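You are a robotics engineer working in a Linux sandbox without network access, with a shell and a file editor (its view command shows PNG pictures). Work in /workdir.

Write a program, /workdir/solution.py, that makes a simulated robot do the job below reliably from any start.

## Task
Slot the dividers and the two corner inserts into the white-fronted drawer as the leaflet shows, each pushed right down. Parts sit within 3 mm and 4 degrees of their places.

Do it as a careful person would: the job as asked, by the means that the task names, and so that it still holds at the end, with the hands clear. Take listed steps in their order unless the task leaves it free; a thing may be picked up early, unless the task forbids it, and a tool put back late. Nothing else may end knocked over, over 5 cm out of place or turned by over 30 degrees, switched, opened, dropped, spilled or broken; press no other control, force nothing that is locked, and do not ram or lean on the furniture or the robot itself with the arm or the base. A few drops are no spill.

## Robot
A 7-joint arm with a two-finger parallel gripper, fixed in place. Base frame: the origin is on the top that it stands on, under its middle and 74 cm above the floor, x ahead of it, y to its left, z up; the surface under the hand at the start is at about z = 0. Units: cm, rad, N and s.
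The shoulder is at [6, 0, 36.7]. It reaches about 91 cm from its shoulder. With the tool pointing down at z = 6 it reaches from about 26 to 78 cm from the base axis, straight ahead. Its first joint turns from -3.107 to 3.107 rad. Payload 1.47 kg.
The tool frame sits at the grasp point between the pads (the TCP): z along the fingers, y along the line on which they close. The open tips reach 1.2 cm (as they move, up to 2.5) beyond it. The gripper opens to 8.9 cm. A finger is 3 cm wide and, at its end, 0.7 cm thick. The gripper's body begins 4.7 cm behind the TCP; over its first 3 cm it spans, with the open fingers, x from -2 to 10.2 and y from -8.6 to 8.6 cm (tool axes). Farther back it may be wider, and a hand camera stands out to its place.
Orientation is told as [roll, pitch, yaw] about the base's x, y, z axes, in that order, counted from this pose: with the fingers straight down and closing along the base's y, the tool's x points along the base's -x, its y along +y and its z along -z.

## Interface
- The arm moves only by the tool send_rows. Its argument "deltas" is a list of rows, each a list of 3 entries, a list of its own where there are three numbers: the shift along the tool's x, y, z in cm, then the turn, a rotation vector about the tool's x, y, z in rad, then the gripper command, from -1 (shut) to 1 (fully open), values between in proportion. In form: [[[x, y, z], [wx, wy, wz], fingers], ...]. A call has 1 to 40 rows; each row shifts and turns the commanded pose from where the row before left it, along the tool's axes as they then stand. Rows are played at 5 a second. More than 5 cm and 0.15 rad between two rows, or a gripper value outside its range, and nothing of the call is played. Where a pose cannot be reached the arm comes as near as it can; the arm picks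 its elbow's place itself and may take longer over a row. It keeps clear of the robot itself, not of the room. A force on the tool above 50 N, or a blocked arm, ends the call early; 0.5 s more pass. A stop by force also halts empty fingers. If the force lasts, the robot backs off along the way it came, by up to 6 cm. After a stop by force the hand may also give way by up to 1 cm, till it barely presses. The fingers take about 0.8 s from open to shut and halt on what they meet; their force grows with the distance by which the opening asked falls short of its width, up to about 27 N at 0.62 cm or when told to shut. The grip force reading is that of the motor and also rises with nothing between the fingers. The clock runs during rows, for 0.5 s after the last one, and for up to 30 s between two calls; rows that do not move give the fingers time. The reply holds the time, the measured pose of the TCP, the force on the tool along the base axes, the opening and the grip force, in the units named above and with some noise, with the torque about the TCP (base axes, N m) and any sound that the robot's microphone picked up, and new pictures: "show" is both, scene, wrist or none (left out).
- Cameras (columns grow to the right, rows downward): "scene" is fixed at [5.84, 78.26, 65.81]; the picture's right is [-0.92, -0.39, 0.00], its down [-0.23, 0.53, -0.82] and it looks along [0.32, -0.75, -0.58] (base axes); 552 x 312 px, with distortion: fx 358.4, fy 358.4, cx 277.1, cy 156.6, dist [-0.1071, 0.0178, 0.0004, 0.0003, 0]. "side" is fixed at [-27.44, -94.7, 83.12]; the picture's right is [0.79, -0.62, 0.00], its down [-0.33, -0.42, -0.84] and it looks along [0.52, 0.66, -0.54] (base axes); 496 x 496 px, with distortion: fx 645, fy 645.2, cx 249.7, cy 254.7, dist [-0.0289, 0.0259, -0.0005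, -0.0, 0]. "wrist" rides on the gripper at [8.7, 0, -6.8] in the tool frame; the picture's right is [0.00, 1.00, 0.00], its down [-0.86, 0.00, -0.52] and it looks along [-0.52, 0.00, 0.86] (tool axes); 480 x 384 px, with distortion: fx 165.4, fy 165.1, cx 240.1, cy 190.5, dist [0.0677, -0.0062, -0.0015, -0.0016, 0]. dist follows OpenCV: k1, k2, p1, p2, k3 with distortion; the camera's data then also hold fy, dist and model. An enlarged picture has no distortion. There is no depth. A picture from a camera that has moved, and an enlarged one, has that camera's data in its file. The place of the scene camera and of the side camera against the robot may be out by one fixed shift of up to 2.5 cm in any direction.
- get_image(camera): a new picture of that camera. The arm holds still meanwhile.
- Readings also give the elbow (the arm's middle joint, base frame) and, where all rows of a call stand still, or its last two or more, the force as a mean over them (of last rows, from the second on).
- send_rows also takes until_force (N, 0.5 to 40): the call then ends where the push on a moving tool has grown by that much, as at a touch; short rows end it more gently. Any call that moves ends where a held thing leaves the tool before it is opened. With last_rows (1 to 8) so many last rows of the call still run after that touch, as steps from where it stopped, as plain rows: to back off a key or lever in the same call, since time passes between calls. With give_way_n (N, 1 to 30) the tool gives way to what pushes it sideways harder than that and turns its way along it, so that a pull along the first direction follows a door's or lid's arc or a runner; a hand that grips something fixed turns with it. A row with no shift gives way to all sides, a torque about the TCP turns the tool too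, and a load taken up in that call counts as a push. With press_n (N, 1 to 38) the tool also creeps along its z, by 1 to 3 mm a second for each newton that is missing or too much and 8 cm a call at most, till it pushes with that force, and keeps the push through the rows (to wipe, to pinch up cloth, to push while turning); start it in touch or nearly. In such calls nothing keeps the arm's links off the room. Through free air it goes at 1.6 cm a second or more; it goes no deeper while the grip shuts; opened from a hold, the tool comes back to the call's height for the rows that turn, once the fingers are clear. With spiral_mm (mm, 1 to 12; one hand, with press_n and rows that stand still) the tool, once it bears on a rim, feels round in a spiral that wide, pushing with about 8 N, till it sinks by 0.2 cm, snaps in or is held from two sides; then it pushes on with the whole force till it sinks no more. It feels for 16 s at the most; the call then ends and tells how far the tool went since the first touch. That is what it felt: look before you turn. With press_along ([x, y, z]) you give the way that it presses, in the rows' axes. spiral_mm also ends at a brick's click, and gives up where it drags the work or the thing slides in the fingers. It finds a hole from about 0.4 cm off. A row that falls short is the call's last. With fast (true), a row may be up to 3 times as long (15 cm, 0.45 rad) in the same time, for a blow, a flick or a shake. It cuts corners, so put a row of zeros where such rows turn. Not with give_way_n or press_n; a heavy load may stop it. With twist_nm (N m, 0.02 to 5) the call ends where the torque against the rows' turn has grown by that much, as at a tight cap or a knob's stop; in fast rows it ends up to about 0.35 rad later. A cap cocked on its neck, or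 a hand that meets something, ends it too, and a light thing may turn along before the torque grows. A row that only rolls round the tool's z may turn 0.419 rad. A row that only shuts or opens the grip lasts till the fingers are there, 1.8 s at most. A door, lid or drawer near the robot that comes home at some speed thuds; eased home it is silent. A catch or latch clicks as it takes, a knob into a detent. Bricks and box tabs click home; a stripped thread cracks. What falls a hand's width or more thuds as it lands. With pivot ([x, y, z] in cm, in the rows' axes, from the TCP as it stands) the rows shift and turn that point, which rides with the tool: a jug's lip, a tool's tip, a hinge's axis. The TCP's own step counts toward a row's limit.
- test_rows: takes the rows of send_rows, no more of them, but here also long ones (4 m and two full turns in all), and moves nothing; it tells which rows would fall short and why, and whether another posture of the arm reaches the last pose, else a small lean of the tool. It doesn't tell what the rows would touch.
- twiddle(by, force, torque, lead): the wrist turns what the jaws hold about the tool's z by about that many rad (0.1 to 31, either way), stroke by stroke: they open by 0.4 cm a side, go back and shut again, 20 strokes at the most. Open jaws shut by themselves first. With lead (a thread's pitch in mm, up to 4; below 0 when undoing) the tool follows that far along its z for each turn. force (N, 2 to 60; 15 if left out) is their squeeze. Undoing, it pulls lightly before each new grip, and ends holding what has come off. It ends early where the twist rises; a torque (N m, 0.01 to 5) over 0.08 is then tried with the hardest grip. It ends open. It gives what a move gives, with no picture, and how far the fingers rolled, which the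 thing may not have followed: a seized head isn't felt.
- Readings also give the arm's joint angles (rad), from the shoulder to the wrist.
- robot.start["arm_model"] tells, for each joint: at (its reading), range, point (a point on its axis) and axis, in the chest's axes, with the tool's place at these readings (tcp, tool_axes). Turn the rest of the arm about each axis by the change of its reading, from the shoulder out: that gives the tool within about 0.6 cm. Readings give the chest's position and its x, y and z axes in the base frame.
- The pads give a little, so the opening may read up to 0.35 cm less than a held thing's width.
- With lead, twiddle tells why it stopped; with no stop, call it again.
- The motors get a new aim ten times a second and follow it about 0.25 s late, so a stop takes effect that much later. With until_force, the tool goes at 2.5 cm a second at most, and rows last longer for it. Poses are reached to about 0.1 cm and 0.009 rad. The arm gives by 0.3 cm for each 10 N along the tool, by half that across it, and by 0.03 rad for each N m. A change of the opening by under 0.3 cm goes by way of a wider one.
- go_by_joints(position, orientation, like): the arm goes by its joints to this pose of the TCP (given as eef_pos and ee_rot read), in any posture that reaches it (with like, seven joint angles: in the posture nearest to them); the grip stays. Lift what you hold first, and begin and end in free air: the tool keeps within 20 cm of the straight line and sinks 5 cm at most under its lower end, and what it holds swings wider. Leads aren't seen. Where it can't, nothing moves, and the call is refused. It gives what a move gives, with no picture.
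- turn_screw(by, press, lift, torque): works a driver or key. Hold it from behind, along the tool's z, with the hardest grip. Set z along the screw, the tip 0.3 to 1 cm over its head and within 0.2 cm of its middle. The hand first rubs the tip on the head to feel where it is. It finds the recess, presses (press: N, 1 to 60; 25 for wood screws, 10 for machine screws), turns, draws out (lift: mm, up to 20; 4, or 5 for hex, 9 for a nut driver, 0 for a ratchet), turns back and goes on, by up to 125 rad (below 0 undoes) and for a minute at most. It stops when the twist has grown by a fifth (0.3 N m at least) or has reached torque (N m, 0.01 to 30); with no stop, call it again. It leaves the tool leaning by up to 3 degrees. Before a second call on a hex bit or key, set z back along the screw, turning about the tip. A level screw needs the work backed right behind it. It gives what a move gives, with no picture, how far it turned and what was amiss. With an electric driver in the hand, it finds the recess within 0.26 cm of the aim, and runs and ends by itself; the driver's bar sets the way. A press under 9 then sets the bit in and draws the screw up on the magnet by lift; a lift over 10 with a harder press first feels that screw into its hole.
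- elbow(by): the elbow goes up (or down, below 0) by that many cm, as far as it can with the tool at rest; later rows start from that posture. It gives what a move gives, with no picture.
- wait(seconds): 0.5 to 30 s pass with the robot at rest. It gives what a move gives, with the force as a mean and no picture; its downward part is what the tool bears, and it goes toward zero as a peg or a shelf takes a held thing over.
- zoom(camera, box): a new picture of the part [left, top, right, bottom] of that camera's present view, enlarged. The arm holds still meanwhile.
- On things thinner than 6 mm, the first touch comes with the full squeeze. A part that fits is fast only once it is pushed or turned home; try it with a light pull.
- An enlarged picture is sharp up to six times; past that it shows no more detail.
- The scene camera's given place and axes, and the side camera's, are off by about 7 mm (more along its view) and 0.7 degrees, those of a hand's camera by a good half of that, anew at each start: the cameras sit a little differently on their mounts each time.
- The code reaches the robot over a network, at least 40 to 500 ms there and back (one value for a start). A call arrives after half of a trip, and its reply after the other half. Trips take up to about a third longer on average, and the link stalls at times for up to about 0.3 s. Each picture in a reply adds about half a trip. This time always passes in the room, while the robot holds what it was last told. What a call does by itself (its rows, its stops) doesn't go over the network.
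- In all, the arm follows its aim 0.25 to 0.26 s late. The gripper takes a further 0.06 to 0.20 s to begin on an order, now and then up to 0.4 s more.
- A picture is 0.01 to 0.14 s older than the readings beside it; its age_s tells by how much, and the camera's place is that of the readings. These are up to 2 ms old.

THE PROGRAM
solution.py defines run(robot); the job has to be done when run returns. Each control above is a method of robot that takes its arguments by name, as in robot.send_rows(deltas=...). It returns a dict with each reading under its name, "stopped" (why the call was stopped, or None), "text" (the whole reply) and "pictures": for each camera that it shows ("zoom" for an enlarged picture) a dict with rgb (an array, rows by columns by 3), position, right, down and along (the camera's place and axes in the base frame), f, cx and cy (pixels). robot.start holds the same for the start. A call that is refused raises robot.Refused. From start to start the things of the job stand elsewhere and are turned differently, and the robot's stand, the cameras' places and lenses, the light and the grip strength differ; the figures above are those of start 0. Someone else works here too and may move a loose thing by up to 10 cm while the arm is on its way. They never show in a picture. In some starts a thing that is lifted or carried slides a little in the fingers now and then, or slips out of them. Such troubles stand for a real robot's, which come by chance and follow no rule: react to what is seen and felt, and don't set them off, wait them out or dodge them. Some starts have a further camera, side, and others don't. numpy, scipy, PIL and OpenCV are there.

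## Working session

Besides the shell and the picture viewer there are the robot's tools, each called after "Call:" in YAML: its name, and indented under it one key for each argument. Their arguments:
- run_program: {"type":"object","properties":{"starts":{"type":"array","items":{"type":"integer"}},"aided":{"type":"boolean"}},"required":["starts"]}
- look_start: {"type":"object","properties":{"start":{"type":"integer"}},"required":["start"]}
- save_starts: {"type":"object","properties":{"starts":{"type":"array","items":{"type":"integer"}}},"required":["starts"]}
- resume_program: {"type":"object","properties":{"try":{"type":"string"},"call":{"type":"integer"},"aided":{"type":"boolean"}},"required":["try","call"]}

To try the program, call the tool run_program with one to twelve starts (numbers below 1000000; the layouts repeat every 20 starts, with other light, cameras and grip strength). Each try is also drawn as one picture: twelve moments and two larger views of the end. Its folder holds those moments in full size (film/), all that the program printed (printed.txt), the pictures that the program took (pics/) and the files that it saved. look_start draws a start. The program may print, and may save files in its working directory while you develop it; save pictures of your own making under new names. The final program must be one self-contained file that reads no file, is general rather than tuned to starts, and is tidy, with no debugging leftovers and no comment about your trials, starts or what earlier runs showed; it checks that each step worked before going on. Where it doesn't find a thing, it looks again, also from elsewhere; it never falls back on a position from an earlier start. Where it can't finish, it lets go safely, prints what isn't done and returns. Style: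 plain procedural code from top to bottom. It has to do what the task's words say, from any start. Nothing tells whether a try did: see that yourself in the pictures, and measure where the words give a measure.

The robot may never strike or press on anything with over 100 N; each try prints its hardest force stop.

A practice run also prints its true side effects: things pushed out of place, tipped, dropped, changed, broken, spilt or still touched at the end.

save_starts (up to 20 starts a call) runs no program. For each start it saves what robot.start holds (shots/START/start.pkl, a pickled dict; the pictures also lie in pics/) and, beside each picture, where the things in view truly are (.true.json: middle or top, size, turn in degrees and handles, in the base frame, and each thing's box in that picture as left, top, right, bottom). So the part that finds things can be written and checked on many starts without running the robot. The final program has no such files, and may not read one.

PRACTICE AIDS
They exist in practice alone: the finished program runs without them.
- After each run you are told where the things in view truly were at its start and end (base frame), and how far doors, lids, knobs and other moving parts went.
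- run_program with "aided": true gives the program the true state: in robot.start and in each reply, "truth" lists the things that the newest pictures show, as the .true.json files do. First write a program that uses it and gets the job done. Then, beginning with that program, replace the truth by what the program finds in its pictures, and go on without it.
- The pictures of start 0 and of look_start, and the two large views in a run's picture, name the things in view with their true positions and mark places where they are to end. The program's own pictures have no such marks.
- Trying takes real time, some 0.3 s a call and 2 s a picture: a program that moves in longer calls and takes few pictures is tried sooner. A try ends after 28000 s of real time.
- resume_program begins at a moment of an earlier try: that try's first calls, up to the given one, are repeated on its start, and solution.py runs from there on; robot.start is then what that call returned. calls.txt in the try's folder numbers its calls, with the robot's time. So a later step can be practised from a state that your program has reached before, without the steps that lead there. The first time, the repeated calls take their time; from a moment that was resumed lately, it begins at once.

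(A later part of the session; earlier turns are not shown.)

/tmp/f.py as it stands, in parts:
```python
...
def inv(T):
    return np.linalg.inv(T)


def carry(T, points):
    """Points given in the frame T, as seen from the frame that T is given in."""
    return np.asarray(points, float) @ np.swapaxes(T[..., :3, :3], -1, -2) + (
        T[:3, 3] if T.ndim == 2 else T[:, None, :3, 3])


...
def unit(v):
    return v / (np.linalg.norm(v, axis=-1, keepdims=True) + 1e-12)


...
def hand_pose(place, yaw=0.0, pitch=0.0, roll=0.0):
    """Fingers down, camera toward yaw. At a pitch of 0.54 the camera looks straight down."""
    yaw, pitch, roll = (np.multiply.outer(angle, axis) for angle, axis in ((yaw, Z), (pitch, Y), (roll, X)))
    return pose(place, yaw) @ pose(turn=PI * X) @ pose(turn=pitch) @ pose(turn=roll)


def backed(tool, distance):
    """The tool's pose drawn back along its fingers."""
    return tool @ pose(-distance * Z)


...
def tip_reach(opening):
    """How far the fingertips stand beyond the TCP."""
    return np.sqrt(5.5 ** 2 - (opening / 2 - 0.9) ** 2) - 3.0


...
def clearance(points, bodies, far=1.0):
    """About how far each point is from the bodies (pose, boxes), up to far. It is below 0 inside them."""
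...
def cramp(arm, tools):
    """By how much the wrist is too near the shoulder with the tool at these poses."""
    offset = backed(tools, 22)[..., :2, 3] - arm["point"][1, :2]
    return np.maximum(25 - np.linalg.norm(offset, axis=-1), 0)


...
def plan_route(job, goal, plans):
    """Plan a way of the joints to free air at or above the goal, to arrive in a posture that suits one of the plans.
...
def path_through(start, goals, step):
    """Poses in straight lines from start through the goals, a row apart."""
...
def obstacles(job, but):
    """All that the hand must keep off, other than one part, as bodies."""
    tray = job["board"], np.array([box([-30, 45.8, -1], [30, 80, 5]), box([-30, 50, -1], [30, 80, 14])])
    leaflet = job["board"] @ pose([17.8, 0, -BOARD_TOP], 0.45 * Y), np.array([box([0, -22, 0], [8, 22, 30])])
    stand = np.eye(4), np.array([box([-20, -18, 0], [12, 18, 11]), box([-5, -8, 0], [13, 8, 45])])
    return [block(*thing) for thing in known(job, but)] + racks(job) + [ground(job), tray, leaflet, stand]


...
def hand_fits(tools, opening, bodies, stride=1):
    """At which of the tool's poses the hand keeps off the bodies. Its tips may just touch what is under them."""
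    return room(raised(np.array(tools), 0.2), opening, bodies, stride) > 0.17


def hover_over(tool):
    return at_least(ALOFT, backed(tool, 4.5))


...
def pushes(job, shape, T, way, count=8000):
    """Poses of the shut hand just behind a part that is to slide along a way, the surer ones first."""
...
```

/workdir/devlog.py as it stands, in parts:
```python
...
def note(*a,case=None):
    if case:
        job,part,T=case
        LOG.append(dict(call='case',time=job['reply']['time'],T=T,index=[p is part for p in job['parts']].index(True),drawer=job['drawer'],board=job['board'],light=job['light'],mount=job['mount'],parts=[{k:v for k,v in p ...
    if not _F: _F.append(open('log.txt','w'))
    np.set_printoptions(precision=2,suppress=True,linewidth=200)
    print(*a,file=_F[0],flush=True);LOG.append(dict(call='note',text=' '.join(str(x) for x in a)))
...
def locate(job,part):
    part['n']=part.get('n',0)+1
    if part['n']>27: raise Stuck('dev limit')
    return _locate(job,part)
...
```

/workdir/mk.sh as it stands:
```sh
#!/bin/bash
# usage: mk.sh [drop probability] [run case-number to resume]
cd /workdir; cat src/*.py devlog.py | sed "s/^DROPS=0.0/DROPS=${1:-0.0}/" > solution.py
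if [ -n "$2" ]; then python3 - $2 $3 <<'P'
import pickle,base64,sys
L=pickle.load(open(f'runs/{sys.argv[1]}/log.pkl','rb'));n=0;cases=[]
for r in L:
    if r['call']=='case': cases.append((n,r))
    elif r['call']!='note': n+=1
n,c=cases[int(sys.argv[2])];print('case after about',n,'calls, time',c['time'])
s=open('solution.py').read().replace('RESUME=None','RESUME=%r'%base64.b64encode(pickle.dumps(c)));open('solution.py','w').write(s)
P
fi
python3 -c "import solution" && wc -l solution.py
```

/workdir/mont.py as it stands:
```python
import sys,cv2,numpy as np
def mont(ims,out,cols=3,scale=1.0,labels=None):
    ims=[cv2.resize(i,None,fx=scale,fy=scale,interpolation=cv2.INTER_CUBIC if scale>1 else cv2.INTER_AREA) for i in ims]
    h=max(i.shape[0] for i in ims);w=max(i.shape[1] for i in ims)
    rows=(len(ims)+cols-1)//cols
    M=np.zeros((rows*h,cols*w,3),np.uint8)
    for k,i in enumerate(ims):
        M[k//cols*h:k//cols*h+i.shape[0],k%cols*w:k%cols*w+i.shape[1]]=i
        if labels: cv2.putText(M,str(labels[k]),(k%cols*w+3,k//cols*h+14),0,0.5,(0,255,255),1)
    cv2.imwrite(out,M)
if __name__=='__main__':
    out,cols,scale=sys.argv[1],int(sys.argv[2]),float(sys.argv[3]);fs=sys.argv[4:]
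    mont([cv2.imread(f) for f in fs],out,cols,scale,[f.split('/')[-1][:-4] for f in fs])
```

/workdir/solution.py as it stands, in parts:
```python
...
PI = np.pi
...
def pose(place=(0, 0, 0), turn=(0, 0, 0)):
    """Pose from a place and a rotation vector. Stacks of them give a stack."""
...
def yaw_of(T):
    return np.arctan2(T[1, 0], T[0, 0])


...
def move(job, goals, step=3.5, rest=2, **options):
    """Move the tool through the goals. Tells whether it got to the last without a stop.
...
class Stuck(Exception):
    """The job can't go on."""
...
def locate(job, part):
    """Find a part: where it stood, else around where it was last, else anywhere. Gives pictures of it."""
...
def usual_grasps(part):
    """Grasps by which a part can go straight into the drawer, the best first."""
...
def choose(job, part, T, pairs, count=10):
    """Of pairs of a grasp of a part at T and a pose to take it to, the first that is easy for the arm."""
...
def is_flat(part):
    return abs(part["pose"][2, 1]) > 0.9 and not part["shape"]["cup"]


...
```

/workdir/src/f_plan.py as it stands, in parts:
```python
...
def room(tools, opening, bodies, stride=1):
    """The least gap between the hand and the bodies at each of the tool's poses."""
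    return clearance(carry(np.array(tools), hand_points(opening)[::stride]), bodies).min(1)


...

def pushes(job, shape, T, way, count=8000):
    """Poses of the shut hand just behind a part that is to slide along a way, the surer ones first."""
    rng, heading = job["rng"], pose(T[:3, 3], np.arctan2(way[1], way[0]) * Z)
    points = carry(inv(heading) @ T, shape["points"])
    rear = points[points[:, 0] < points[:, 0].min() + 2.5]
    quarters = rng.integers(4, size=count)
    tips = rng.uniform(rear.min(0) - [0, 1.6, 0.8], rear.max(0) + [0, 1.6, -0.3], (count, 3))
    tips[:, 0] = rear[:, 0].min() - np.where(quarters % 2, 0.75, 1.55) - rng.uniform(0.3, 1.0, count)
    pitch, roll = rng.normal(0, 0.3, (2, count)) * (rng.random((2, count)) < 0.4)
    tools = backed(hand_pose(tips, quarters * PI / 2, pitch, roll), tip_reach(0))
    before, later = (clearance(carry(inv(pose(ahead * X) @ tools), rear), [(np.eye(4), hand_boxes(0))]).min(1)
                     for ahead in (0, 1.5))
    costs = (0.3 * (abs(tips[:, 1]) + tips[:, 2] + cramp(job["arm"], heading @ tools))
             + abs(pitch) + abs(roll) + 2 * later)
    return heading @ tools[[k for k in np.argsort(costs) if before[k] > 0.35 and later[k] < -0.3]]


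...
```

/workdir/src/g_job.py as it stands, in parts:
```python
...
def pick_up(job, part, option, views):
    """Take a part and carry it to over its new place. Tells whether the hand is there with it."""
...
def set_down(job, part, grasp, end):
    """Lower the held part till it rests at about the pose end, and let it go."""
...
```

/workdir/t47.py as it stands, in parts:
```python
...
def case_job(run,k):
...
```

```bash
cd /workdir && grep -n "note(" src/*.py | cut -c1-220; sed -n '/^def shove/,/^def aim_at_seat/p' src/g_job.py; nproc; tail -30 runs/036_start133/log.txt | cut -c1-220
```

```text
src/d_arm.py:130:        note("     ! refused", goal[:3, 3], np.array(like), np.array(job["reply"]["joint angles"]), why)
src/e_world.py:80:        note("overview", T[:3, 3], round(share, 2))
src/e_world.py:105:    note("drawer", job["drawer"][:3, 3], np.degrees(yaw_of(job["drawer"])), round(share, 2))
src/e_world.py:110:            note("found", part["kind"], T is not None and terr(job, part, T))
src/e_world.py:137:        note("  outcome", parts[0]["kind"], round(value, 2), round(value + total, 2), T is not None and T[:2, 3])
src/e_world.py:159:    note("  confirm", len(views), round(score, 2), round(share, 2), terr(job, part, T))
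src/e_world.py:207:            note("  neighbour", round(share, 2), terr(job, other, T))
src/e_world.py:227:        note("  search", attempt, round(score, 2), round(share, 2), terr(job, part, T), job["reply"]["time"], case=(job, part, T))
src/e_world.py:251:    note("  drawer", (T - job["drawer"])[:2, 3], np.degrees(yaw_of(T)).round(2), round(share, 2))
src/g_job.py:18:    note("  EMPTY", job["reply"]["opening"])
src/g_job.py:29:    note("  hover", round(option["effort"], 2), job["reply"]["time"], "slant", np.degrees(PI - tilt_of(job["aim"])).round(),
src/g_job.py:41:        note("  BLOCKED", miss)
src/g_job.py:63:        note("  LOST", job["reply"]["opening"], job["reply"]["eef_pos"], job["reply"]["time"])
src/g_job.py:66:        note("  SHORT")
src/g_job.py:82:    note("  set down", round(height_over(job, goal), 2), job["reply"]["opening"])
src/g_job.py:103:    note("  SHOVE", "drag" if drag else "push", tool[:3, 3], np.degrees(slant_of(tool)).round(), shift)
src/g_job.py:116:        note("  shoved", (job["aim"] - start)[:3, 3], job["reply"]["force"])
src/g_job.py:130:        note("  in hand", terr(job, part, T))
src/g_job.py:135:            note("  cup in hand", round(unmoved, 2), round(share, 2), terr(job, part, T))
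src/g_job.py:150:    note("  sink", force, round(height_over(job, goal), 2), job["reply"]["wrist_torque"])
src/g_job.py:185:    note("  before", picture(job) and terr(job, part, part["pose"]))
src/g_job.py:187:    note("  after", job["reply"]["force"], (job["aim"] - start)[:3, 3], picture(job) and terr(job, part, part["pose"]))
src/g_job.py:204:    note("  pressed", round(height, 2), job["reply"]["time"])
src/g_job.py:216:        note("  WON'T GO")
src/g_job.py:248:        note("  REGRASP")
src/g_job.py:252:        note("  TWIN")
src/g_job.py:258:        note("  NO PLAN")
src/g_job.py:267:        note(part["kind"], job["reply"]["time"])
src/g_job.py:299:        note("  inspect", part["kind"], round(share, 2), round(rise, 2))
src/g_job.py:327:        note("STUCK", reason)
src/g_job.py:331:    note("end", verdict(job))
def shove(job, part, tool, shift, drag):
    """Move a part with the fingertips: bear lightly on its top and drag it, or push it from behind."""
    note("  SHOVE", "drag" if drag else "push", tool[:3, 3], np.degrees(slant_of(tool)).round(), shift)
    travel(job, hover_over(tool), 0, [[tool, pose(shift) @ tool]])
    unfold(job)
    part["misses"].append(tool)
    if feel(job, backed(tool, 4.5), 6, 0.5):
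        free = feel(job, backed(tool, -1.4 if drag else 0), 2.5, 0.3)
        start = job["aim"]
        if drag and not free and height_over(job, tool) < 0.6:
            move(job, [pose(shift) @ start], 0.3, press_n=3)
        elif free and not drag:
            feel(job, pose(shift) @ start, 4, 0.3)
            move(job, [pose(-0.4 * unit(shift)) @ job["aim"]], rest=0)
        part["pose"] = pose((job["aim"] - start)[:3, 3]) @ part["pose"]
        note("  shoved", (job["aim"] - start)[:3, 3], job["reply"]["force"])
        move(job, [backed(job["aim"], 4.5)], 2, rest=0)
    part["settled"] = False
    find_drawer_again(job)


def aim_at_seat(job, part, option):
2
  SHOVE drag [33.21 25.89  8.92] 0.0 [-0. -3. -0.]
  shoved [-0.02 -3.   -0.7 ] [-1.0, 0.3, -0.6]
overview [34.35 -7.98  0.92] 0.87
  search 0 0.54 0.81 at [33.6 24.7  3.7] ypr [-180    0  -11] err [ 0.03 -0.07  0.14] true yaw 0 tilt 12 1021.4
  neighbour 0.69 at [45.8 32.2  4. ] ypr [-133    0    1] err [0.05 0.   0.04] true yaw 48 tilt 0
  SHOVE TEST 9 0.3
  SHOVE drag [34.06 24.47  8.92] 0.0 [0. 3. 0.]
  shoved [ 0.08  3.27 -0.92] [-2.3, 1.3, 7.9]
overview [34.36 -7.97  0.93] 0.91
  search 0 0.36 0.79 at [33.7 25.6  3.7] ypr [  0   0 -12] err [-0.01  0.01  0.11] true yaw 0 tilt 12 1079.8
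  neighbour 0.78 at [45.8 32.2  4.1] ypr [-132   -1   -1] err [-0.04  0.03  0.07] true yaw 48 tilt 0
  SHOVE TEST 6 0.3
  SHOVE drag [34.   25.94  8.89] 0.0 [0. 3. 0.]
  shoved [ 0.05  3.05 -2.16] [-0.5, -0.1, -0.1]
overview [34.36 -7.96  0.94] 0.89
  search 0 0.28 0.39 at [33.7 25.8  4.6] ypr [  0   0 -14] err [-0.03  0.2   1.05] true yaw 0 tilt 12 1131.7
  search 1 0.29 0.59 at [33.7 25.4  3.8] ypr [  0   0 -18] err [-0.   -0.24  0.23] true yaw 0 tilt 12 1214.4
  search 2 0.1 0.58 at [33.7 25.3  3.8] ypr [-180    0   18] err [-0.   -0.26  0.2 ] true yaw 0 tilt 12 1308.9
  search 3 0.24 0.71 at [33.7 25.5  3.8] ypr [-180    0   14] err [-0.01 -0.06  0.15] true yaw 0 tilt 12 1399.2
  neighbour 0.7 at [45.8 32.2  4. ] ypr [-132    0   -1] err [-0.01  0.04  0.05] true yaw 48 tilt 0
  SHOVE TEST 3 0.3
  SHOVE drag [33.54 25.93  8.92] 0.0 [0. 3. 0.]
  shoved [-0.02  2.96 -1.11] [0.9, 0.0, -0.9]
overview [34.38 -7.93  0.91] 0.88
     ! refused [24.67 25.5  20.5 ] [-0.11 -0.79  1.03  2.85  1.2   0.94 -1.58] [ 0.15 -0.09  0.97  2.4   1.7  -0.03 -1.47] it found no way there; nothing moved
  search 0 0.36 0.66 at [33.7 25.6  3.8] ypr [-180    0   13] err [-0.01  0.01  0.18] true yaw 0 tilt 12 1461.3
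  neighbour 0.75 at [45.8 32.2  4.1] ypr [-133   -1   -1] err [-0.04  0.03  0.08] true yaw 48 tilt 0
STUCK test over
VERDICT [('lengthwise', (array([-0.18, -7.57,  0.02]), 0)), ('long', (array([ -6.88, -22.87,  -0.78]), 0)), ('medium', (array([ -7.68, -35.12,  -0.78]), 0)), ('medium', (array([ -1.68, -21.02,  -0.78]), 0)), ('short', (a
end None
```

```bash
cd /workdir && cat > exp_lay.py <<'E'


_fit=fit_part;_LAID=[]
def fit_part(job,part):
    if part['kind']!='lengthwise': raise Stuck('test over')
    if not _LAID:
        _LAID.append(1);r=_S[0].rng
        views=locate(job,part)
        end=job['drawer']@pose([r.uniform(-1.6,0.2),r.uniform(20.5,21.1),0],0.22*X)@pose(2.8*Z)
        g=min(usual_grasps(part)[:2],key=lambda g:abs(yaw_of(part['pose']@g['tool'])))
        if abs(yaw_of(part['pose']))>1.5: end=end@pose(turn=PI*Z)
        o=choose(job,part,part['pose'],[(g,end)])
        if pick_up(job,part,o,views): set_down(job,part,o,end)
        note('LAID')
    _fit(job,part)
E
python3 - <<'P'
s=open('/workdir/src/g_job.py').read()
s=s.replace('''            move(job, [pose(shift) @ start], 0.3, press_n=3)
''','''            force = (3, 10, 16, 22)[min(len(part["misses"]), 4) - 1] if is_flat(part) else 3
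            note("  FORCE", force)
            move(job, [pose(shift) @ start], 0.3, press_n=force)
''')
open('/workdir/src/g_job.py','w').write(s)
P
./mk.sh && cat exp_lay.py >> solution.py && sed -i "s/part\['n'\]>27/part['n']>9/" solution.py && python3 -c "import solution"
```

```text
1851 solution.py
```

Call:
run_program:
  starts: [147,149,150,153]
  aided: true

```text
start 147: the program ran to its end; ended at 900 s after 465 calls; force stops 2, the hardest at 50 N; side effects: none; picture: runs/038_start147/film.png
truly, at the start (base frame, cm): lengthwise divider middle [33.5, 14.8, 3.7], turned 0.0 degrees; lengthwise divider middle [33.5, 20.0, 3.7], turned 0.0 degrees; lengthwise divider middle [33.5, 25.2, 3.7], turned 0.0 degrees; long cross divider middle [33.5, -30.8, 3.7], turned 0.0 degrees; medium cross divider middle [26.7, -36.0, 3.7], turned 0.0 degrees; medium cross divider middle [26.7, -41.2, 3.7], turned 0.0 degrees; short cross divider middle [44.0, -36.0, 3.7], turned 0.0 degrees; short cross divider middle [44.0, -41.2, 3.7], turned 0.0 degrees; corner insert middle [45.3, 31.2, 4.0], turned 115.0 degrees; corner insert middle [38.5, -48.2, 4.0], turned 0.0 degrees; maple drawer box middle [33.5, -8.0, 5.0], turned -90.0 degrees; drawer job board middle [33.5, -8.0, 1.0], turned -90.0 degrees; drawer leaflet middle [61.8, -8.0, 13.3], turned -90.0 degrees
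truly, at the end (base frame, cm): lengthwise divider middle [34.0, 10.9, 1.2], turned 0.0 degrees; lengthwise divider middle [34.3, -8.2, 4.5], turned 0.0 degrees; lengthwise divider middle [34.4, -15.7, 4.5], turned 0.0 degrees; long cross divider middle [33.5, -30.8, 3.7], turned 0.0 degrees; medium cross divider middle [26.7, -36.0, 3.7], turned 0.0 degrees; medium cross divider middle [26.7, -41.2, 3.7], turned 0.0 degrees; short cross divider middle [44.0, -36.0, 3.7], turned 0.0 degrees; short cross divider middle [44.0, -41.2, 3.7], turned 0.0 degrees; corner insert middle [45.3, 31.2, 4.0], turned 115.0 degrees; corner insert middle [38.5, -48.2, 4.0], turned 0.0 degrees; maple drawer box middle [33.5, -8.2, 5.0], turned -90.0 degrees; drawer job board middle [33.5, -8.0, 1.0], turned -90.0 degrees; drawer leaflet middle [61.8, -8.0, 13.3], turned -90.0 degrees
Stopped: dev limit. Not fitted: lengthwise, long, medium, medium, short, short, teal, white.

start 149: the program ran to its end; ended at 746 s after 425 calls; force stops 0; side effects: none; picture: runs/038_start149/film.png
truly, at the start (base frame, cm): lengthwise divider middle [33.5, 24.8, 3.7], turned 0.0 degrees; lengthwise divider middle [33.5, 30.0, 3.7], turned 0.0 degrees; lengthwise divider middle [33.5, 35.2, 3.7], turned 0.0 degrees; long cross divider middle [33.5, -20.8, 3.7], turned 0.0 degrees; medium cross divider middle [26.7, -26.0, 3.7], turned 0.0 degrees; medium cross divider middle [26.7, -31.2, 3.7], turned 0.0 degrees; short cross divider middle [44.0, -26.0, 3.7], turned 0.0 degrees; short cross divider middle [44.0, -31.2, 3.7], turned 0.0 degrees; corner insert middle [45.4, 41.5, 4.0], turned 154.0 degrees; corner insert middle [35.6, -36.9, 4.0], turned -151.0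 degrees; drawer leaflet middle [62.1, 2.5, 13.3], turned -90.0 degrees; maple drawer box middle [33.4, 2.0, 5.0], turned -90.0 degrees; drawer job board middle [33.5, 2.0, 1.0], turned -90.0 degrees
truly, at the end (base frame, cm): lengthwise divider middle [36.1, 20.8, 1.2], turned 0.0 degrees; lengthwise divider middle [34.4, 1.7, 4.5], turned 0.0 degrees; lengthwise divider middle [34.4, -5.8, 4.5], turned -1.0 degrees; long cross divider middle [33.5, -20.8, 3.7], turned 0.0 degrees; medium cross divider middle [26.7, -26.0, 3.7], turned 0.0 degrees; medium cross divider middle [26.7, -31.2, 3.7], turned 0.0 degrees; short cross divider middle [44.0, -26.0, 3.7], turned 0.0 degrees; short cross divider middle [44.0, -31.2, 3.7], turned 0.0 degrees; corner insert middle [45.4, 41.5, 4.0], turned 154.0 degrees; corner insert middle [35.6, -36.9, 4.0], turned -151.0 degrees; maple drawer box middle [33.6, 1.7, 5.0], turned -91.0 degrees; drawer job board middle [33.5, 2.0, 1.0], turned -90.0 degrees; drawer leaflet middle [62.1, 2.5, 13.3], turned -90.0 degrees
Stopped: dev limit. Not fitted: lengthwise, long, medium, medium, short, short, teal, white.

start 150: the program ran to its end; ended at 975 s after 487 calls; force stops 1, the hardest at 50 N; side effects: none; picture: runs/038_start150/film.png
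truly, at the start (base frame, cm): lengthwise divider middle [33.5, 4.8, 3.7], turned 0.0 degrees; lengthwise divider middle [33.5, 10.0, 3.7], turned 0.0 degrees; lengthwise divider middle [33.5, 15.2, 3.7], turned 0.0 degrees; long cross divider middle [33.5, -40.8, 3.7], turned 0.0 degrees; medium cross divider middle [26.7, -46.0, 3.7], turned 0.0 degrees; medium cross divider middle [26.7, -51.2, 3.7], turned 0.0 degrees; short cross divider middle [44.0, -46.0, 3.7], turned 0.0 degrees; short cross divider middle [44.0, -51.2, 3.7], turned 0.0 degrees; corner insert middle [35.2, 21.9, 4.0], turned 26.0 degrees; corner insert middle [36.2, -59.2, 4.0], turned -171.0 degrees; drawer leaflet middle [61.8, -18.0, 13.3], turned -90.0 degrees; maple drawer box middle [33.5, -18.0, 5.0], turned -90.0 degrees; drawer job board middle [33.5, -18.0, 1.0], turned -90.0 degrees
truly, at the end (base frame, cm): lengthwise divider middle [36.0, 0.8, 1.2], turned 0.0 degrees; lengthwise divider middle [34.4, -25.7, 4.5], turned 0.0 degrees; lengthwise divider middle [34.4, -18.2, 4.5], turned 0.0 degrees; long cross divider middle [33.5, -40.8, 3.7], turned 0.0 degrees; medium cross divider middle [26.7, -46.0, 3.7], turned 0.0 degrees; medium cross divider middle [26.7, -51.2, 3.7], turned 0.0 degrees; short cross divider middle [44.0, -46.0, 3.7], turned 0.0 degrees; short cross divider middle [44.0, -51.2, 3.7], turned 0.0 degrees; corner insert middle [35.2, 21.9, 4.0], turned 26.0 degrees; corner insert middle [36.2, -59.2, 4.0], turned -171.0 degrees; maple drawer box middle [33.5, -18.2, 5.0], turned -90.0 degrees; drawer job board middle [33.5, -18.0, 1.0], turned -90.0 degrees; drawer leaflet middle [61.8, -18.0, 13.3], turned -90.0 degrees
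Stopped: dev limit. Not fitted: lengthwise, long, medium, medium, short, short, teal, white.

start 153: the program ran to its end; ended at 896 s after 502 calls; force stops 0; side effects: none; picture: runs/038_start153/film.png
truly, at the start (base frame, cm): lengthwise divider middle [33.5, 14.8, 3.7], turned 0.0 degrees; lengthwise divider middle [33.5, 20.0, 3.7], turned 0.0 degrees; lengthwise divider middle [33.5, 25.2, 3.7], turned 0.0 degrees; long cross divider middle [33.5, -30.8, 3.7], turned 0.0 degrees; medium cross divider middle [26.7, -36.0, 3.7], turned 0.0 degrees; medium cross divider middle [26.7, -41.2, 3.7], turned 0.0 degrees; short cross divider middle [44.0, -36.0, 3.7], turned 0.0 degrees; short cross divider middle [44.0, -41.2, 3.7], turned 0.0 degrees; corner insert middle [45.8, 32.2, 4.0], turned 48.0 degrees; corner insert middle [38.7, -49.2, 4.0], turned -44.0 degrees; drawer leaflet middle [62.3, -7.5, 13.3], turned -89.0 degrees; maple drawer box middle [33.5, -8.0, 5.0], turned -90.0 degrees; drawer job board middle [33.5, -8.0, 1.0], turned -90.0 degrees
truly, at the end (base frame, cm): lengthwise divider middle [33.4, 14.7, 3.7], turned 0.0 degrees; lengthwise divider middle [34.3, -8.1, 4.5], turned 0.0 degrees; lengthwise divider middle [34.4, -15.7, 4.5], turned 0.0 degrees; long cross divider middle [33.5, -30.8, 3.7], turned 0.0 degrees; medium cross divider middle [26.7, -36.0, 3.7], turned 0.0 degrees; medium cross divider middle [26.7, -41.2, 3.7], turned 0.0 degrees; short cross divider middle [44.0, -36.0, 3.7], turned 0.0 degrees; short cross divider middle [44.0, -41.2, 3.7], turned 0.0 degrees; corner insert middle [45.8, 32.2, 4.0], turned 48.0 degrees; corner insert middle [38.7, -49.2, 4.0], turned -44.0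 degrees; maple drawer box middle [33.5, -8.2, 5.0], turned -90.0 degrees; drawer job board middle [33.5, -8.0, 1.0], turned -90.0 degrees; drawer leaflet middle [62.3, -7.5, 13.3], turned -89.0 degrees
Stopped: dev limit. Not fitted: lengthwise, long, medium, medium, short, short, teal, white.
```

```bash
cd /workdir && cp old/final034.py solution.py; for s in 147 149 150 153; do echo "== $s"; sed -n '/^LAID/,$p' runs/038_start$s/log.txt | grep "search\|SHOVE\|FORCE\|shoved\|REGRASP\|TWIN\|NO PLAN\|!\|EMPTY\|BLOCKED\|overview" | cut -c1-190; done
```

```text
== 147
  search 0 1.09 0.76 at [34.  11.   2.2] ypr [ 0  0 69] err [ 0.02 -0.    0.16] true yaw 0 tilt 70 166.2
  TWIN
  search 0 1.09 0.74 at [34.  11.   2.2] ypr [-180    0  -70] err [ 0.02 -0.01  0.16] true yaw 0 tilt 70 276.2
  TWIN
  search 0 1.09 0.72 at [34.  11.   2.2] ypr [-180    0  -70] err [ 0.02 -0.02  0.17] true yaw 0 tilt 70 366.1
  SHOVE drag [32.04 10.25  5.42] 0.0 [ 5. -0.  0.]
  FORCE 3
  shoved [4.98 0.02 0.03] [-0.9, 1.0, 3.8]
overview [34.38 -7.99  0.91] 0.89
  search 0 1.03 0.68 at [34.  11.   2.2] ypr [ 0  0 71] err [ 0.02 -0.02  0.15] true yaw 0 tilt 70 439.3
  search 1 1.03 0.86 at [34.  11.   2.1] ypr [ 0  0 70] err [ 0.03 -0.01  0.15] true yaw 0 tilt 70 487.3
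  SHOVE drag [33.06 10.3   5.67] 0.0 [ 5. -0.  0.]
  FORCE 10
  shoved [ 4.88  0.03 -1.57] [-4.8, -0.6, 9.3]
overview [34.39 -8.14  0.94] 0.89
  search 0 1.02 0.71 at [34.1 10.9  1.4] ypr [ 0  0 90] err [0.07 0.02 0.15] true yaw 0 tilt 90 558.3
  search 1 1.03 0.67 at [34.1 10.9  1.5] ypr [ 0  0 93] err [0.06 0.02 0.27] true yaw 0 tilt 90 599.6
  NO PLAN
  search 0 1.01 0.64 at [34.1 10.9  1.4] ypr [ 0  0 92] err [0.07 0.03 0.22] true yaw 0 tilt 90 655.4
  SHOVE drag [33.22 11.43  4.2 ] 0.0 [5. 0. 0.]
  FORCE 3
  shoved [4.94 0.05 0.01] [-0.8, -0.4, 3.4]
overview [34.39 -8.16  0.93] 0.89
  search 0 1.02 0.72 at [34.1 10.9  1.5] ypr [180   0 -93] err [0.07 0.02 0.29] true yaw 0 tilt 90 734.1
  search 1 1.0 0.71 at [34.1 10.9  1.3] ypr [ 0  0 89] err [ 0.06 -0.01  0.12] true yaw 0 tilt 90 775.7
  SHOVE drag [33.18 10.35  4.07] 0.0 [5. 0. 0.]
  FORCE 10
     ! send_rows 805.8 [33.81, 10.36, 3.94] F [-0.3, -0.9, -0.1] op 0.02 stopped in row 4: the force on the tool passed its limit at 50 N (the  [] []
  shoved [ 0.63  0.01 -0.01] [-0.3, -0.9, -0.1]
overview [34.37 -8.15  0.93] 0.9
  search 0 0.99 0.79 at [34.1 10.9  1.4] ypr [-180    0  -91] err [0.08 0.03 0.25] true yaw 0 tilt 90 845.7
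  SHOVE drag [34.89 11.74  4.23] 0.0 [5. 0. 0.]
  FORCE 16
     ! send_rows 878.8 [35.46, 11.71, 3.9] F [-0.7, -0.1, 0.4] op 0.0 stopped in row 5: the force on the tool passed its limit at 50 N (the  [] []
  shoved [ 0.57 -0.03 -0.01] [-0.7, -0.1, 0.4]
overview [34.36 -8.13  0.91] 0.91
== 149
  search 0 0.97 0.69 at [33.6 21.   2.2] ypr [180   0 -71] err [-0.04 -0.01  0.11] true yaw 0 tilt 70 146.1
  TWIN
  search 0 0.94 0.74 at [33.5 21.   2.2] ypr [-180    0  -70] err [-0.05 -0.04  0.07] true yaw 0 tilt 70 232.2
  TWIN
     ! send_rows 301.5 [28.86, 23.58, 20.53] F [-0.7, -0.7, 0.2] op 8.89  ["row 9 (row 9: the arm would meet the robot's body; short by 1.2 cm and 0.105 rad)"] []
  search 0 1.02 0.8 at [33.5 20.9  2.2] ypr [-180    0  -69] err [-0.07 -0.07  0.12] true yaw 0 tilt 70 309.8
  SHOVE drag [33.5  20.23  5.49] 0.0 [5. 0. 0.]
  FORCE 3
  shoved [4.95 0.07 0.03] [-1.9, 0.7, 3.8]
overview [34.35  1.96  0.93] 0.84
  search 0 0.94 0.7 at [33.5 20.9  2.2] ypr [180   0 -71] err [-0.05 -0.06  0.18] true yaw 0 tilt 71 369.9
  search 1 0.88 0.74 at [33.5 20.9  2.1] ypr [180   0 -70] err [-0.06 -0.08  0.14] true yaw 0 tilt 71 394.9
  SHOVE drag [35.21 20.24  5.38] 0.0 [ 5. -0.  0.]
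  FORCE 10
  shoved [ 4.65  0.54 -0.58] [-5.5, 6.9, 10.3]
overview [34.35  1.87  0.94] 0.89
  search 0 1.0 0.75 at [33.5 21.   2.2] ypr [ 0  0 73] err [-0.06  0.08  0.19] true yaw 0 tilt 71 465.8
  search 1 1.02 0.75 at [33.5 21.   2.2] ypr [ 0  0 72] err [-0.05  0.05  0.2 ] true yaw 0 tilt 71 500.9
  SHOVE drag [32.05 20.16  5.39] 0.0 [ 5.   -0.01  0.  ]
  FORCE 16
  shoved [ 4.31  0.69 -0.77] [-9.9, 11.4, 13.7]
overview [34.43  1.72  0.94] 0.85
  search 0 1.08 0.6 at [33.7 20.8  2. ] ypr [ 0  0 81] err [-0.03  0.01  0.24] true yaw 0 tilt 76 571.0
  SHOVE drag [34.46 22.3   4.76] 0.0 [ 5.   -0.05  0.  ]
  FORCE 22
  shoved [ 4.41  0.46 -0.18] [-10.5, -1.5, 20.0]
overview [34.41  1.71  0.93] 0.84
  search 0 0.98 0.68 at [33.7 20.8  1.8] ypr [ 0 -1 86] err [-0.02  0.01  0.24] true yaw 0 tilt 81 643.5
  SHOVE drag [36.81 20.65  4.71] 0.0 [ 5.   -0.04  0.  ]
  FORCE 22
  shoved [ 5.2   0.16 -0.56] [1.5, -0.2, 11.0]
overview [34.45  1.7   0.95] 0.84
  search 0 1.05 0.6 at [36.1 20.8  1.4] ypr [179  -1 -90] err [-0.04 -0.04  0.22] true yaw 0 tilt 90 699.8
  SHOVE drag [38.38 21.78  4.12] 0.0 [ 3.   -0.03  0.  ]
  FORCE 22
  shoved [ 2.58  0.15 -0.02] [-13.7, 0.5, 22.0]
overview [34.42  1.69  0.96] 0.88
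== 150
  search 0 0.83 0.72 at [33.8  1.   2.2] ypr [ 0  0 72] err [0.   0.   0.15] true yaw 0 tilt 71 178.5
  TWIN
  search 0 0.84 0.76 at [33.8  1.   2.1] ypr [ 0  0 71] err [ 0.01 -0.03  0.09] true yaw 0 tilt 70 289.1
  TWIN
  search 0 0.85 0.71 at [33.8  1.   2.1] ypr [-180    0  -71] err [ 0.01 -0.03  0.09] true yaw 0 tilt 70 395.7
  SHOVE drag [32.28  0.25  5.32] 0.0 [5. 0. 0.]
  FORCE 3
  shoved [ 4.88  0.06 -0.04] [-1.8, 3.2, 1.9]
overview [ 34.35 -18.04   0.91] 0.79
  search 0 0.78 0.67 at [33.8  1.   2.1] ypr [180   0 -72] err [ 0.01 -0.03  0.08] true yaw 0 tilt 71 471.8
  search 1 0.8 0.64 at [33.8  1.   2.1] ypr [-180    0  -71] err [ 0.01 -0.04  0.11] true yaw 0 tilt 71 511.2
  SHOVE drag [34.61  0.26  5.32] 0.0 [5. 0. 0.]
  FORCE 10
  shoved [ 4.63  0.47 -0.57] [-6.9, 6.9, 11.0]
overview [ 34.4  -18.13   0.94] 0.79
  search 0 0.85 0.62 at [33.8  0.9  2.1] ypr [-180   -1  -78] err [ 0.01 -0.03  0.15] true yaw 0 tilt 72 601.5
  search 1 0.88 0.65 at [33.8  0.9  2. ] ypr [180   0 -72] err [0.02 0.03 0.04] true yaw 0 tilt 72 646.3
  SHOVE drag [35.    0.04  5.49] 0.0 [ 6.   -0.03  0.  ]
  FORCE 16
  shoved [ 5.78  0.02 -1.46] [-9.6, -0.8, 16.4]
overview [ 34.44 -18.19   0.91] 0.79
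  search 0 0.84 0.57 at [34.1  0.9  1.5] ypr [ 0  0 94] err [-0.02  0.07  0.26] true yaw 0 tilt 90 718.8
  search 1 0.84 0.62 at [34.1  0.9  1.4] ypr [ 0  0 93] err [-0.01  0.08  0.22] true yaw 0 tilt 90 763.7
  SHOVE drag [34.17  1.69  4.26] 0.0 [ 5. -0.  0.]
  FORCE 22
     ! send_rows 795.4 [34.83, 1.79, 3.93] F [-0.2, 0.6, 1.7] op 0.0 stopped in row 6: the force on the tool passed its limit at 50 N (the  [] []
  shoved [ 0.66  0.1  -0.01] [-0.2, 0.6, 1.7]
overview [ 34.42 -18.2    0.92] 0.81
  search 0 0.86 0.65 at [34.1  0.9  1.4] ypr [ 0 -1 92] err [-0.01  0.06  0.22] true yaw 0 tilt 90 846.2
  SHOVE drag [31.34 -0.04  4.14] 0.0 [ 5.   -0.01  0.  ]
  FORCE 22
  shoved [ 4.62  0.1  -0.01] [-11.4, -4.1, 21.9]
overview [ 34.45 -18.21   0.93] 0.81
  search 0 0.86 0.67 at [36.   0.9  1.4] ypr [180  -1 -92] err [0.04 0.06 0.21] true yaw 0 tilt 90 926.7
  SHOVE drag [38.16  1.75  4.17] 0.0 [ 3.   -0.01  0.  ]
  FORCE 22
  shoved [2.6  0.16 0.01] [-13.1, -2.2, 21.5]
overview [ 34.43 -18.2    0.92] 0.81
== 153
  search 0 0.98 0.8 at [34.3 11.   2.1] ypr [-180    0  -69] err [ 0.06 -0.03  0.01] true yaw 0 tilt 70 153.9
  TWIN
  search 0 0.98 0.72 at [34.3 11.   2.1] ypr [ 0  0 70] err [ 0.07 -0.05  0.03] true yaw 0 tilt 70 254.0
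  TWIN
  search 0 0.98 0.77 at [34.3 10.9  2.1] ypr [ 0  0 69] err [ 0.07 -0.05  0.01] true yaw 0 tilt 70 353.8
  SHOVE drag [33.41 10.09  5.65] 0.0 [6. 0. 0.]
  FORCE 3
  shoved [ 6.1  0.1 -1.7] [-0.9, 1.0, 1.0]
overview [34.39 -8.2   0.88] 0.92
  search 0 1.05 0.7 at [34.3 10.9  1.4] ypr [-180    0  -92] err [ 0.02 -0.03  0.2 ] true yaw 0 tilt 90 420.6
  search 1 1.07 0.62 at [34.3 10.9  1.4] ypr [ 0  0 93] err [ 0.02 -0.02  0.19] true yaw 0 tilt 90 456.9
  SHOVE drag [35.53 11.48  4.23] 0.0 [5. 0. 0.]
  FORCE 10
  shoved [4.86 0.02 0.02] [-6.0, -1.3, 8.9]
overview [34.4  -8.19  0.84] 0.92
  search 0 1.01 0.76 at [34.3 10.9  1.4] ypr [-180    0  -93] err [ 0.   -0.02  0.22] true yaw 0 tilt 90 526.3
  search 1 1.05 0.69 at [34.3 10.9  1.4] ypr [ 0  0 93] err [ 0.01 -0.03  0.19] true yaw 0 tilt 90 563.3
  SHOVE drag [35.05 11.07  4.21] 0.0 [5. 0. 0.]
  FORCE 16
  shoved [ 4.72  0.12 -0.02] [-6.6, -2.4, 12.8]
overview [34.42 -8.18  0.88] 0.89
  search 0 1.02 0.75 at [34.3 10.9  1.4] ypr [180   0 -93] err [ 0.03 -0.01  0.19] true yaw 0 tilt 90 636.3
  search 1 1.02 0.67 at [34.3 10.8  1.4] ypr [-180    0  -94] err [ 0.03 -0.05  0.25] true yaw 0 tilt 90 672.9
  SHOVE drag [33.17 11.69  4.31] 0.0 [5. 0. 0.]
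  FORCE 22
  shoved [ 5.18  0.14 -0.01] [-0.8, -1.1, 20.5]
overview [34.4  -8.18  0.87] 0.92
  search 0 1.06 0.72 at [38.5 10.9  1.3] ypr [-180    0  -89] err [ 0.06 -0.04  0.08] true yaw 0 tilt 90 743.2
  REGRASP
     ! elbow 785.3 [26.48, 7.61, 13.16] F [-0.1, -0.2, 0.2] op 5.47  ['row 1'] []
  search 0 1.16 0.73 at [37.8  7.7  8.3] ypr [-180    0   89] err [ 0.06 -0.03  0.06] true yaw -180 tilt 90 825.9
  REGRASP
```

```bash
cd /workdir && cp old/src034/*.py src/ && cat t58.py | head -40; cat cases.py | head -60; ls shots | head -30
```

```text
from t47 import *
import sys
cs=None
job,part=case_job('030_start93',0)
n=len(pickle.load(open('/tmp/030_start93.cases','rb')))
for k in range(n):
    job,part=case_job('030_start93',k)
    if part['kind']!='short': continue
    o=choose(job,part,part['pose'],insertions(job,part))
    if not o: print(k,None);continue
    goal=hover_over(part['pose']@o['tool'])
    route,plan,c=plan_route(job,goal,o['plans'])
    a=route[-1][None]
    for g in path_through(goal,plan,2.0): a,_=track(job['arm'],a,g)
    print(k,part['pose'][:3,3],round(c,2),route[-1].round(2),a.round(2))
from dev import *
def cases_of(d):
    L=pickle.load(open(f'/workdir/runs/{d}/log.pkl','rb'));pics=[];out=[]
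    for r in L:
        if r.get('pictures') and ('wrist' in r['pictures'] or 'zoom' in r['pictures']): pics.append(r)
        if r['call']=='case': out.append(dict(r,run=d,pics=pics[-8:],survey=pics[-16:-8]))
    return out
def views_of(c,key='pics'):
    out=[]
    for r in c[key]:
        p=dict(r['pictures'].get('wrist') or r['pictures']['zoom']);p['rgb']=cv2.imdecode(p['rgb'],1)
        out.append(make_view(p,r,c['mount']))
    return out
def job_of(c):
    job=dict(drawer=c['drawer'],board=c['board'],light=c['light'] if 'light' in c else light_of(c['run'].replace('018_start','017_start').replace('019_start','017_start')),mount=c['mount'],rng=np.random.default_rng(0),parts=[dict(p,shape=SHAPES[p['kind']]) for p in c['parts']])
    return job,job['parts'][c['index']]
def build():
    C=[c for s in (21,32,24,27) for c in cases_of(f'017_start{s}')]
    print(len(C));pickle.dump(C,open('cases017.pkl','wb'))
    for t in things(C[0]['pics'][0])[:3]: print(t)
def truth_of(c):
    job,part=job_of(c);k='cup' if part['shape']['cup'] else part['kind']
    K=dict(KIND,**{'corner insert':'cup'})
    seen=[]
    for r in c['pics'][::-1]+c['survey'][::-1][:0]:
        for t in things(r):
            if K.get(t['name'])==k and all(np.linalg.norm(np.array(t['centre'])-s['centre'])>0.3 for s in seen): seen.append(t)
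    others=[p['pose'][:3,3] for p in job['parts'] if p is not part and p['pose'] is not None and (p['kind']==k or k=='cup' and p['shape']['cup'])]
    return [t for t in seen if all(np.linalg.norm(np.array(t['centre'])-o)>0.9 for o in others)]
0
1
10
11
12
13
14
15
16
17
18
19
2
3
4
5
6
7
8
9
```

```bash
cd /workdir && cat t47.py | head -30; head -20 dev.py
```

```text
# replay planning for a logged case: t47.py RUN_startN caseNo
from dev import *
def case_job(run,k):
    cache=f'/tmp/{run}.cases'
    if not os.path.exists(cache):
        L=pickle.load(open(f'runs/{run}/log.pkl','rb'));out=[];last=None
        for r in L:
            if 'joint angles' in r: last={k:v for k,v in r.items() if k not in('pictures','truth')}
            if r['call']=='case': out.append((r,last))
        pickle.dump(out,open(cache,'wb'))
    c,last=pickle.load(open(cache,'rb'))[k]
    s=pickle.load(open('shots/0/start.pkl','rb'))
    job=dict(reply=last,aim=tool_of(last),arm=arm_model(s),board=c['board'],drawer=c['drawer'],rng=np.random.default_rng(0),shunned=[],parts=[dict(p,shape=SHAPES[p['kind']]) for p in c['parts']])
    part=job['parts'][c['index']];part['pose']=c['T'];return job,part
def show(job,part):
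    t0=time.time();P=resting_places(job,part);G=other_grasps(job,part['shape'],part['pose'])
    print('==',part['kind'],part['pose'][:3,3].round(1),ypr(part['pose']).round(),'places',[len(p) for p in P],round(time.time()-t0,1))
    o=choose(job,part,part['pose'],insertions(job,part)) or plan_regrasp(job,part,part['pose'],G,P)
    if o:
        t=part['pose']@o['tool'];e=o['end']@inv(o['held'])
        print('  grasp',o['tool'][:3,3].round(1),o['width'],o['opening'],'slant',np.degrees(PI-tilt_of(t)).round(),'yaw',ypr(t)[0].round(),'-> end',o['end'][:3,3].round(1),ypr(o['end']).round(),'slant',np.degrees(PI-tilt_of(e)).round(),'cost',round(o['effort'],2))
    else:
        print('  twin',handier_twin(job,part) is not None);o=plan_shove(job,part,G,P);print('  shove',o and {k:((v[:3,3].round(1),ypr(v).round()) if k=='tool' else v) for k,v in o.items()})
    print('  time',round(time.time()-t0,1))
if __name__=='__main__':
    for k in sys.argv[2:]: show(*case_job(sys.argv[1],int(k)))
import numpy as np,pickle,cv2,glob,os,time,sys
for f in sorted(glob.glob('/workdir/src/[a-z]_*.py')): exec(compile(open(f).read(),f,'exec'))
from mont import mont
np.set_printoptions(precision=3,suppress=True,linewidth=190)
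def rgb_of(v): return v['image'].astype(np.uint8)
def canvas(v,scale=2): return cv2.resize(np.ascontiguousarray(rgb_of(v)[:,:,::-1]),None,fx=scale,fy=scale,interpolation=cv2.INTER_CUBIC)
def dots(im,uv,scale,col,r=12):
    for u in uv:
        if np.abs(u).max()<2000: cv2.circle(im,tuple(np.round(((u+0.5)*scale-0.5)*16).astype(int)),r,col,-1,cv2.LINE_AA,4)
def draw(im,v,shape,T,bodies=[],col=(0,255,0),scale=2):
    P=carry(T,shape['points']);uv,z=project(v,P);ok=(z>1)&in_sight(v,P,bodies+[(T,shape['boxes'])]);dots(im,uv[ok],scale,col)
def draw_boxes(im,v,T,boxes,col=(255,0,255),scale=2):
    for lo,hi in boxes:
        c=np.array([[a,b,d] for a in (lo[0],hi[0]) for b in (lo[1],hi[1]) for d in (lo[2],hi[2])])
        for i in range(8):
            for k in (1,2,4):
                if not i&k:
                    uv,z=project(v,carry(T,np.linspace(c[i],c[i|k],25)));dots(im,uv[z>0.7],scale,col,9)
def things(r):
    t=r.get('truth') or [];return t['things'] if isinstance(t,dict) else t
```

```bash
cd /workdir && cat > t61.py <<'E'
from t47 import *
for run in ('038_start147','038_start149','038_start150','038_start153'):
    job,part=case_job(run,2)
    shape,T,bodies=part['shape'],part['pose'],obstacles(job,part)
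    way=job['drawer'][:3,0];shift=5.7*way
    t0=time.time()
    tools=pushes(job,shape,T,way)
    fit=tools[hand_fits(tools,0,bodies,3)]
    print(run,T[:3,3].round(1),'pushes',len(tools),'fit',len(fit))
    n=0
    for k,tool in enumerate(fit[:200]):
        stroke=path_through(hover_over(tool),[backed(tool,4.5),tool,pose(shift)@tool],1.0)
        ok=hand_fits(stroke,0,bodies)
        if ok.all() and n<6:
            n+=1
            print('  ',k,tool[:3,3].round(1),'z',tool[:3,2].round(2),'x',tool[:3,0].round(2),'cramp',cramp(job['arm'],tool).round(1),'route',round(plan_route(job,stroke[0],[stroke])[2],2))
    print('  time',round(time.time()-t0,1))
E
python3 t61.py
```

```text
038_start147 [34.  11.   2.2] pushes 1462 fit 29
   3 [20.4 12.4  4.2] z [ 0.05 -0.24 -0.97] x [ 0.    0.97 -0.24] cramp 2.9 route inf
   12 [20.4 12.   4.4] z [-0.  0. -1.] x [-0. -1.  0.] cramp 6.2 route 1.77
   19 [20.4 11.5  4.6] z [-0.  0. -1.] x [-0. -1.  0.] cramp 6.6 route 1.51
   20 [20.5 11.3  4.6] z [ 0. -0. -1.] x [0. 1. 0.] cramp 6.6 route 1.35
   22 [20.5 11.4  4.5] z [-0.  0. -1.] x [-0. -1.  0.] cramp 6.5 route inf
   24 [20.4 11.4  4.7] z [-0.  0. -1.] x [0. 1. 0.] cramp 6.6 route inf
  time 1.2
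038_start149 [33.5 20.9  2.2] pushes 1451 fit 48
   0 [20.  21.3  4.7] z [ 0.  0. -1.] x [-0.  1.  0.] cramp 0.0 route 0.71
   1 [19.9 21.4  4.7] z [-0. -0. -1.] x [ 0. -1.  0.] cramp 0.0 route 0.53
   2 [20.  21.4  4.6] z [-0. -0. -1.] x [ 0. -1.  0.] cramp 0.0 route 0.85
   5 [19.9 21.8  4.4] z [-0. -0. -1.] x [ 0. -1.  0.] cramp 0.0 route 0.59
   6 [20.  22.   4.5] z [-0. -0. -1.] x [ 0. -1.  0.] cramp 0.0 route 0.78
   7 [20.  22.1  4.3] z [ 0.  0. -1.] x [-0.  1.  0.] cramp 0.0 route 0.43
  time 1.2
038_start150 [33.8  1.   2.1] pushes 1474 fit 26
   4 [20.3  1.3  4.5] z [ 0.  0. -1.] x [-0.  1.  0.] cramp 10.7 route inf
   5 [20.3  1.4  4.4] z [-0. -0. -1.] x [ 0. -1.  0.] cramp 10.7 route inf
   6 [20.2  1.5  4.6] z [-0. -0. -1.] x [ 0. -1.  0.] cramp 10.7 route inf
   7 [20.2  2.   4.3] z [-0. -0. -1.] x [ 0. -1.  0.] cramp 10.6 route inf
   8 [20.2  1.9  4.2] z [-0. -0. -1.] x [ 0. -1.  0.] cramp 10.7 route inf
   9 [20.2  1.4  4.6] z [-0. -0. -1.] x [-0.  1.  0.] cramp 10.7 route inf
  time 0.4
038_start153 [34.3 10.9  2.1] pushes 1449 fit 30
   4 [20.6 12.3  4.2] z [ 0.05 -0.24 -0.97] x [-0.    0.97 -0.24] cramp 2.8 route inf
   12 [20.7 12.   4.3] z [-0. -0. -1.] x [ 0. -1.  0.] cramp 6.0 route 1.72
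   18 [20.7 11.3  4.6] z [ 0.  0. -1.] x [-0.  1.  0.] cramp 6.4 route 1.48
   20 [20.7 11.5  4.6] z [-0. -0. -1.] x [ 0. -1.  0.] cramp 6.4 route 1.12
   22 [20.7 11.4  4.4] z [-0. -0. -1.] x [ 0. -1.  0.] cramp 6.4 route inf
   25 [20.6 11.3  4.7] z [-0. -0. -1.] x [-0.  1.  0.] cramp 6.5 route inf
  time 1.2
```

```bash
cd /workdir && python3 - <<'P'
s=open('src/f_plan.py').read()
old=s[s.index('def pushes('):s.index('    before, later = (clearance(carry(inv(pose(ahead')]
new='''def pushes(job, shape, T, way, count=20000):
    """Poses of the shut hand just behind a part that is to slide along a way, the surer ones first.

    Close to the robot the hand leans outward, to give the wrist room.
    """
    rng, heading = job["rng"], pose(T[:3, 3], np.arctan2(way[1], way[0]) * Z)
    points = carry(inv(heading) @ T, shape["points"])
    rear = points[points[:, 0] < points[:, 0].min() + 2.5]
    quarters = rng.integers(4, size=count)
    tips = rng.uniform(rear.min(0) - [0, 1.6, 0.8], rear.max(0) + [0, 1.6, -0.3], (count, 3))
    tips[:, 0] = rear[:, 0].min() - np.where(quarters % 2, 0.75, 1.55) - rng.uniform(0.3, 1.8, count)
    plumb = heading @ hand_pose(tips.mean(0))
    outward = unit(np.cross(Z, plumb[:3, 3])) @ heading[:3, :3] * cramp(job["arm"], plumb) / 22
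    pitch, roll = rng.normal(0, 0.3, (2, count)) * (rng.random((2, count)) < 0.4)
    tools = pose(tips, np.outer(rng.uniform(0.3, 1.3, count), outward))
    tools = backed(tools @ hand_pose(0 * tips, quarters * PI / 2, pitch, roll), tip_reach(0))
'''
s=s.replace(old,new)
open('src/f_plan.py','w').write(s)
P
python3 t61.py
```

```text
038_start147 [34.  11.   2.2] pushes 2842 fit 90
   3 [20.3 11.8  4.1] z [-0.3  -0.17 -0.94] x [-0.03  0.98 -0.17] cramp 0.0 route 0.18
   6 [20.1 12.   3.8] z [-0.3  -0.17 -0.94] x [ 0.03 -0.99  0.17] cramp 0.0 route 0.31
   7 [20.4 11.7  4.5] z [-0.33 -0.18 -0.93] x [-0.03  0.98 -0.18] cramp 0.0 route 0.14
   8 [20.2 11.7  3.8] z [-0.37 -0.11 -0.92] x [-0.01  0.99 -0.11] cramp 0.0 route 0.13
   9 [20.1 11.9  4.1] z [-0.26 -0.14 -0.96] x [-0.02  0.99 -0.14] cramp 0.2 route 0.27
   10 [20. 12.  4.] z [-0.15 -0.27 -0.95] x [ 0.03 -0.96  0.27] cramp 0.0 route 0.56
  time 2.0
038_start149 [33.5 20.9  2.2] pushes 3476 fit 122
   13 [19.3 22.1  3.6] z [-0.02 -0.16 -0.99] x [ 0.   -0.99  0.16] cramp 0.0 route 0.59
   14 [19.2 21.8  4.1] z [-0.01 -0.02 -1.  ] x [-0.    1.   -0.02] cramp 0.0 route 0.58
   15 [20.  21.3  4.7] z [-0.02 -0.02 -1.  ] x [ 0.   -1.    0.02] cramp 0.0 route 0.6
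   16 [19.2 21.8  4.4] z [-0.01 -0.01 -1.  ] x [ 0.   -1.    0.01] cramp 0.0 route 0.65
   18 [20.  21.9  4.2] z [-0.02 -0.19 -0.98] x [-0.    0.98 -0.19] cramp 0.0 route 0.45
   19 [19.2 21.7  4.2] z [-0.01 -0.2  -0.98] x [ 0.   -0.98  0.2 ] cramp 0.0 route 0.51
  time 2.6
038_start150 [33.8  1.   2.1] pushes 1808 fit 57
   1 [20.3  1.8  4. ] z [-0.5  -0.11 -0.86] x [ 0.05 -0.99  0.1 ] cramp 0.0 route 0.1
   2 [20.4  2.   4.2] z [-0.46 -0.02 -0.89] x [-0.01  1.   -0.02] cramp 0.2 route 0.13
   4 [20.5  1.8  4.3] z [-0.55 -0.03 -0.83] x [-0.01  1.   -0.03] cramp 0.0 route 0.12
   5 [20.2  1.9  3.8] z [-0.45 -0.05 -0.89] x [-0.02  1.   -0.05] cramp 0.8 route 0.12
   7 [20.1  1.7  4. ] z [-0.42 -0.02 -0.91] x [ 0.   -1.    0.02] cramp 1.5 route 0.23
   9 [20.4  1.7  4.5] z [-0.43 -0.02 -0.9 ] x [ 0.   -1.    0.02] cramp 1.1 route 0.12
  time 2.1
038_start153 [34.3 10.9  2.1] pushes 2837 fit 84
   3 [20.5 11.9  3.7] z [-0.36 -0.18 -0.92] x [ 0.03 -0.98  0.18] cramp 0.0 route 0.09
   4 [20.5 11.8  4. ] z [-0.3  -0.17 -0.94] x [-0.03  0.99 -0.17] cramp 0.0 route 0.17
   6 [20.3 12.   3.8] z [-0.29 -0.16 -0.94] x [ 0.03 -0.99  0.16] cramp 0.0 route 0.27
   8 [20.6 11.7  4.4] z [-0.32 -0.18 -0.93] x [-0.03  0.98 -0.18] cramp 0.0 route 0.15
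   9 [20.5 11.7  3.7] z [-0.36 -0.1  -0.93] x [-0.01  0.99 -0.11] cramp 0.0 route 0.13
   10 [20.3 11.9  4.1] z [-0.25 -0.14 -0.96] x [-0.02  0.99 -0.14] cramp 0.1 route 0.21
  time 2.3
```

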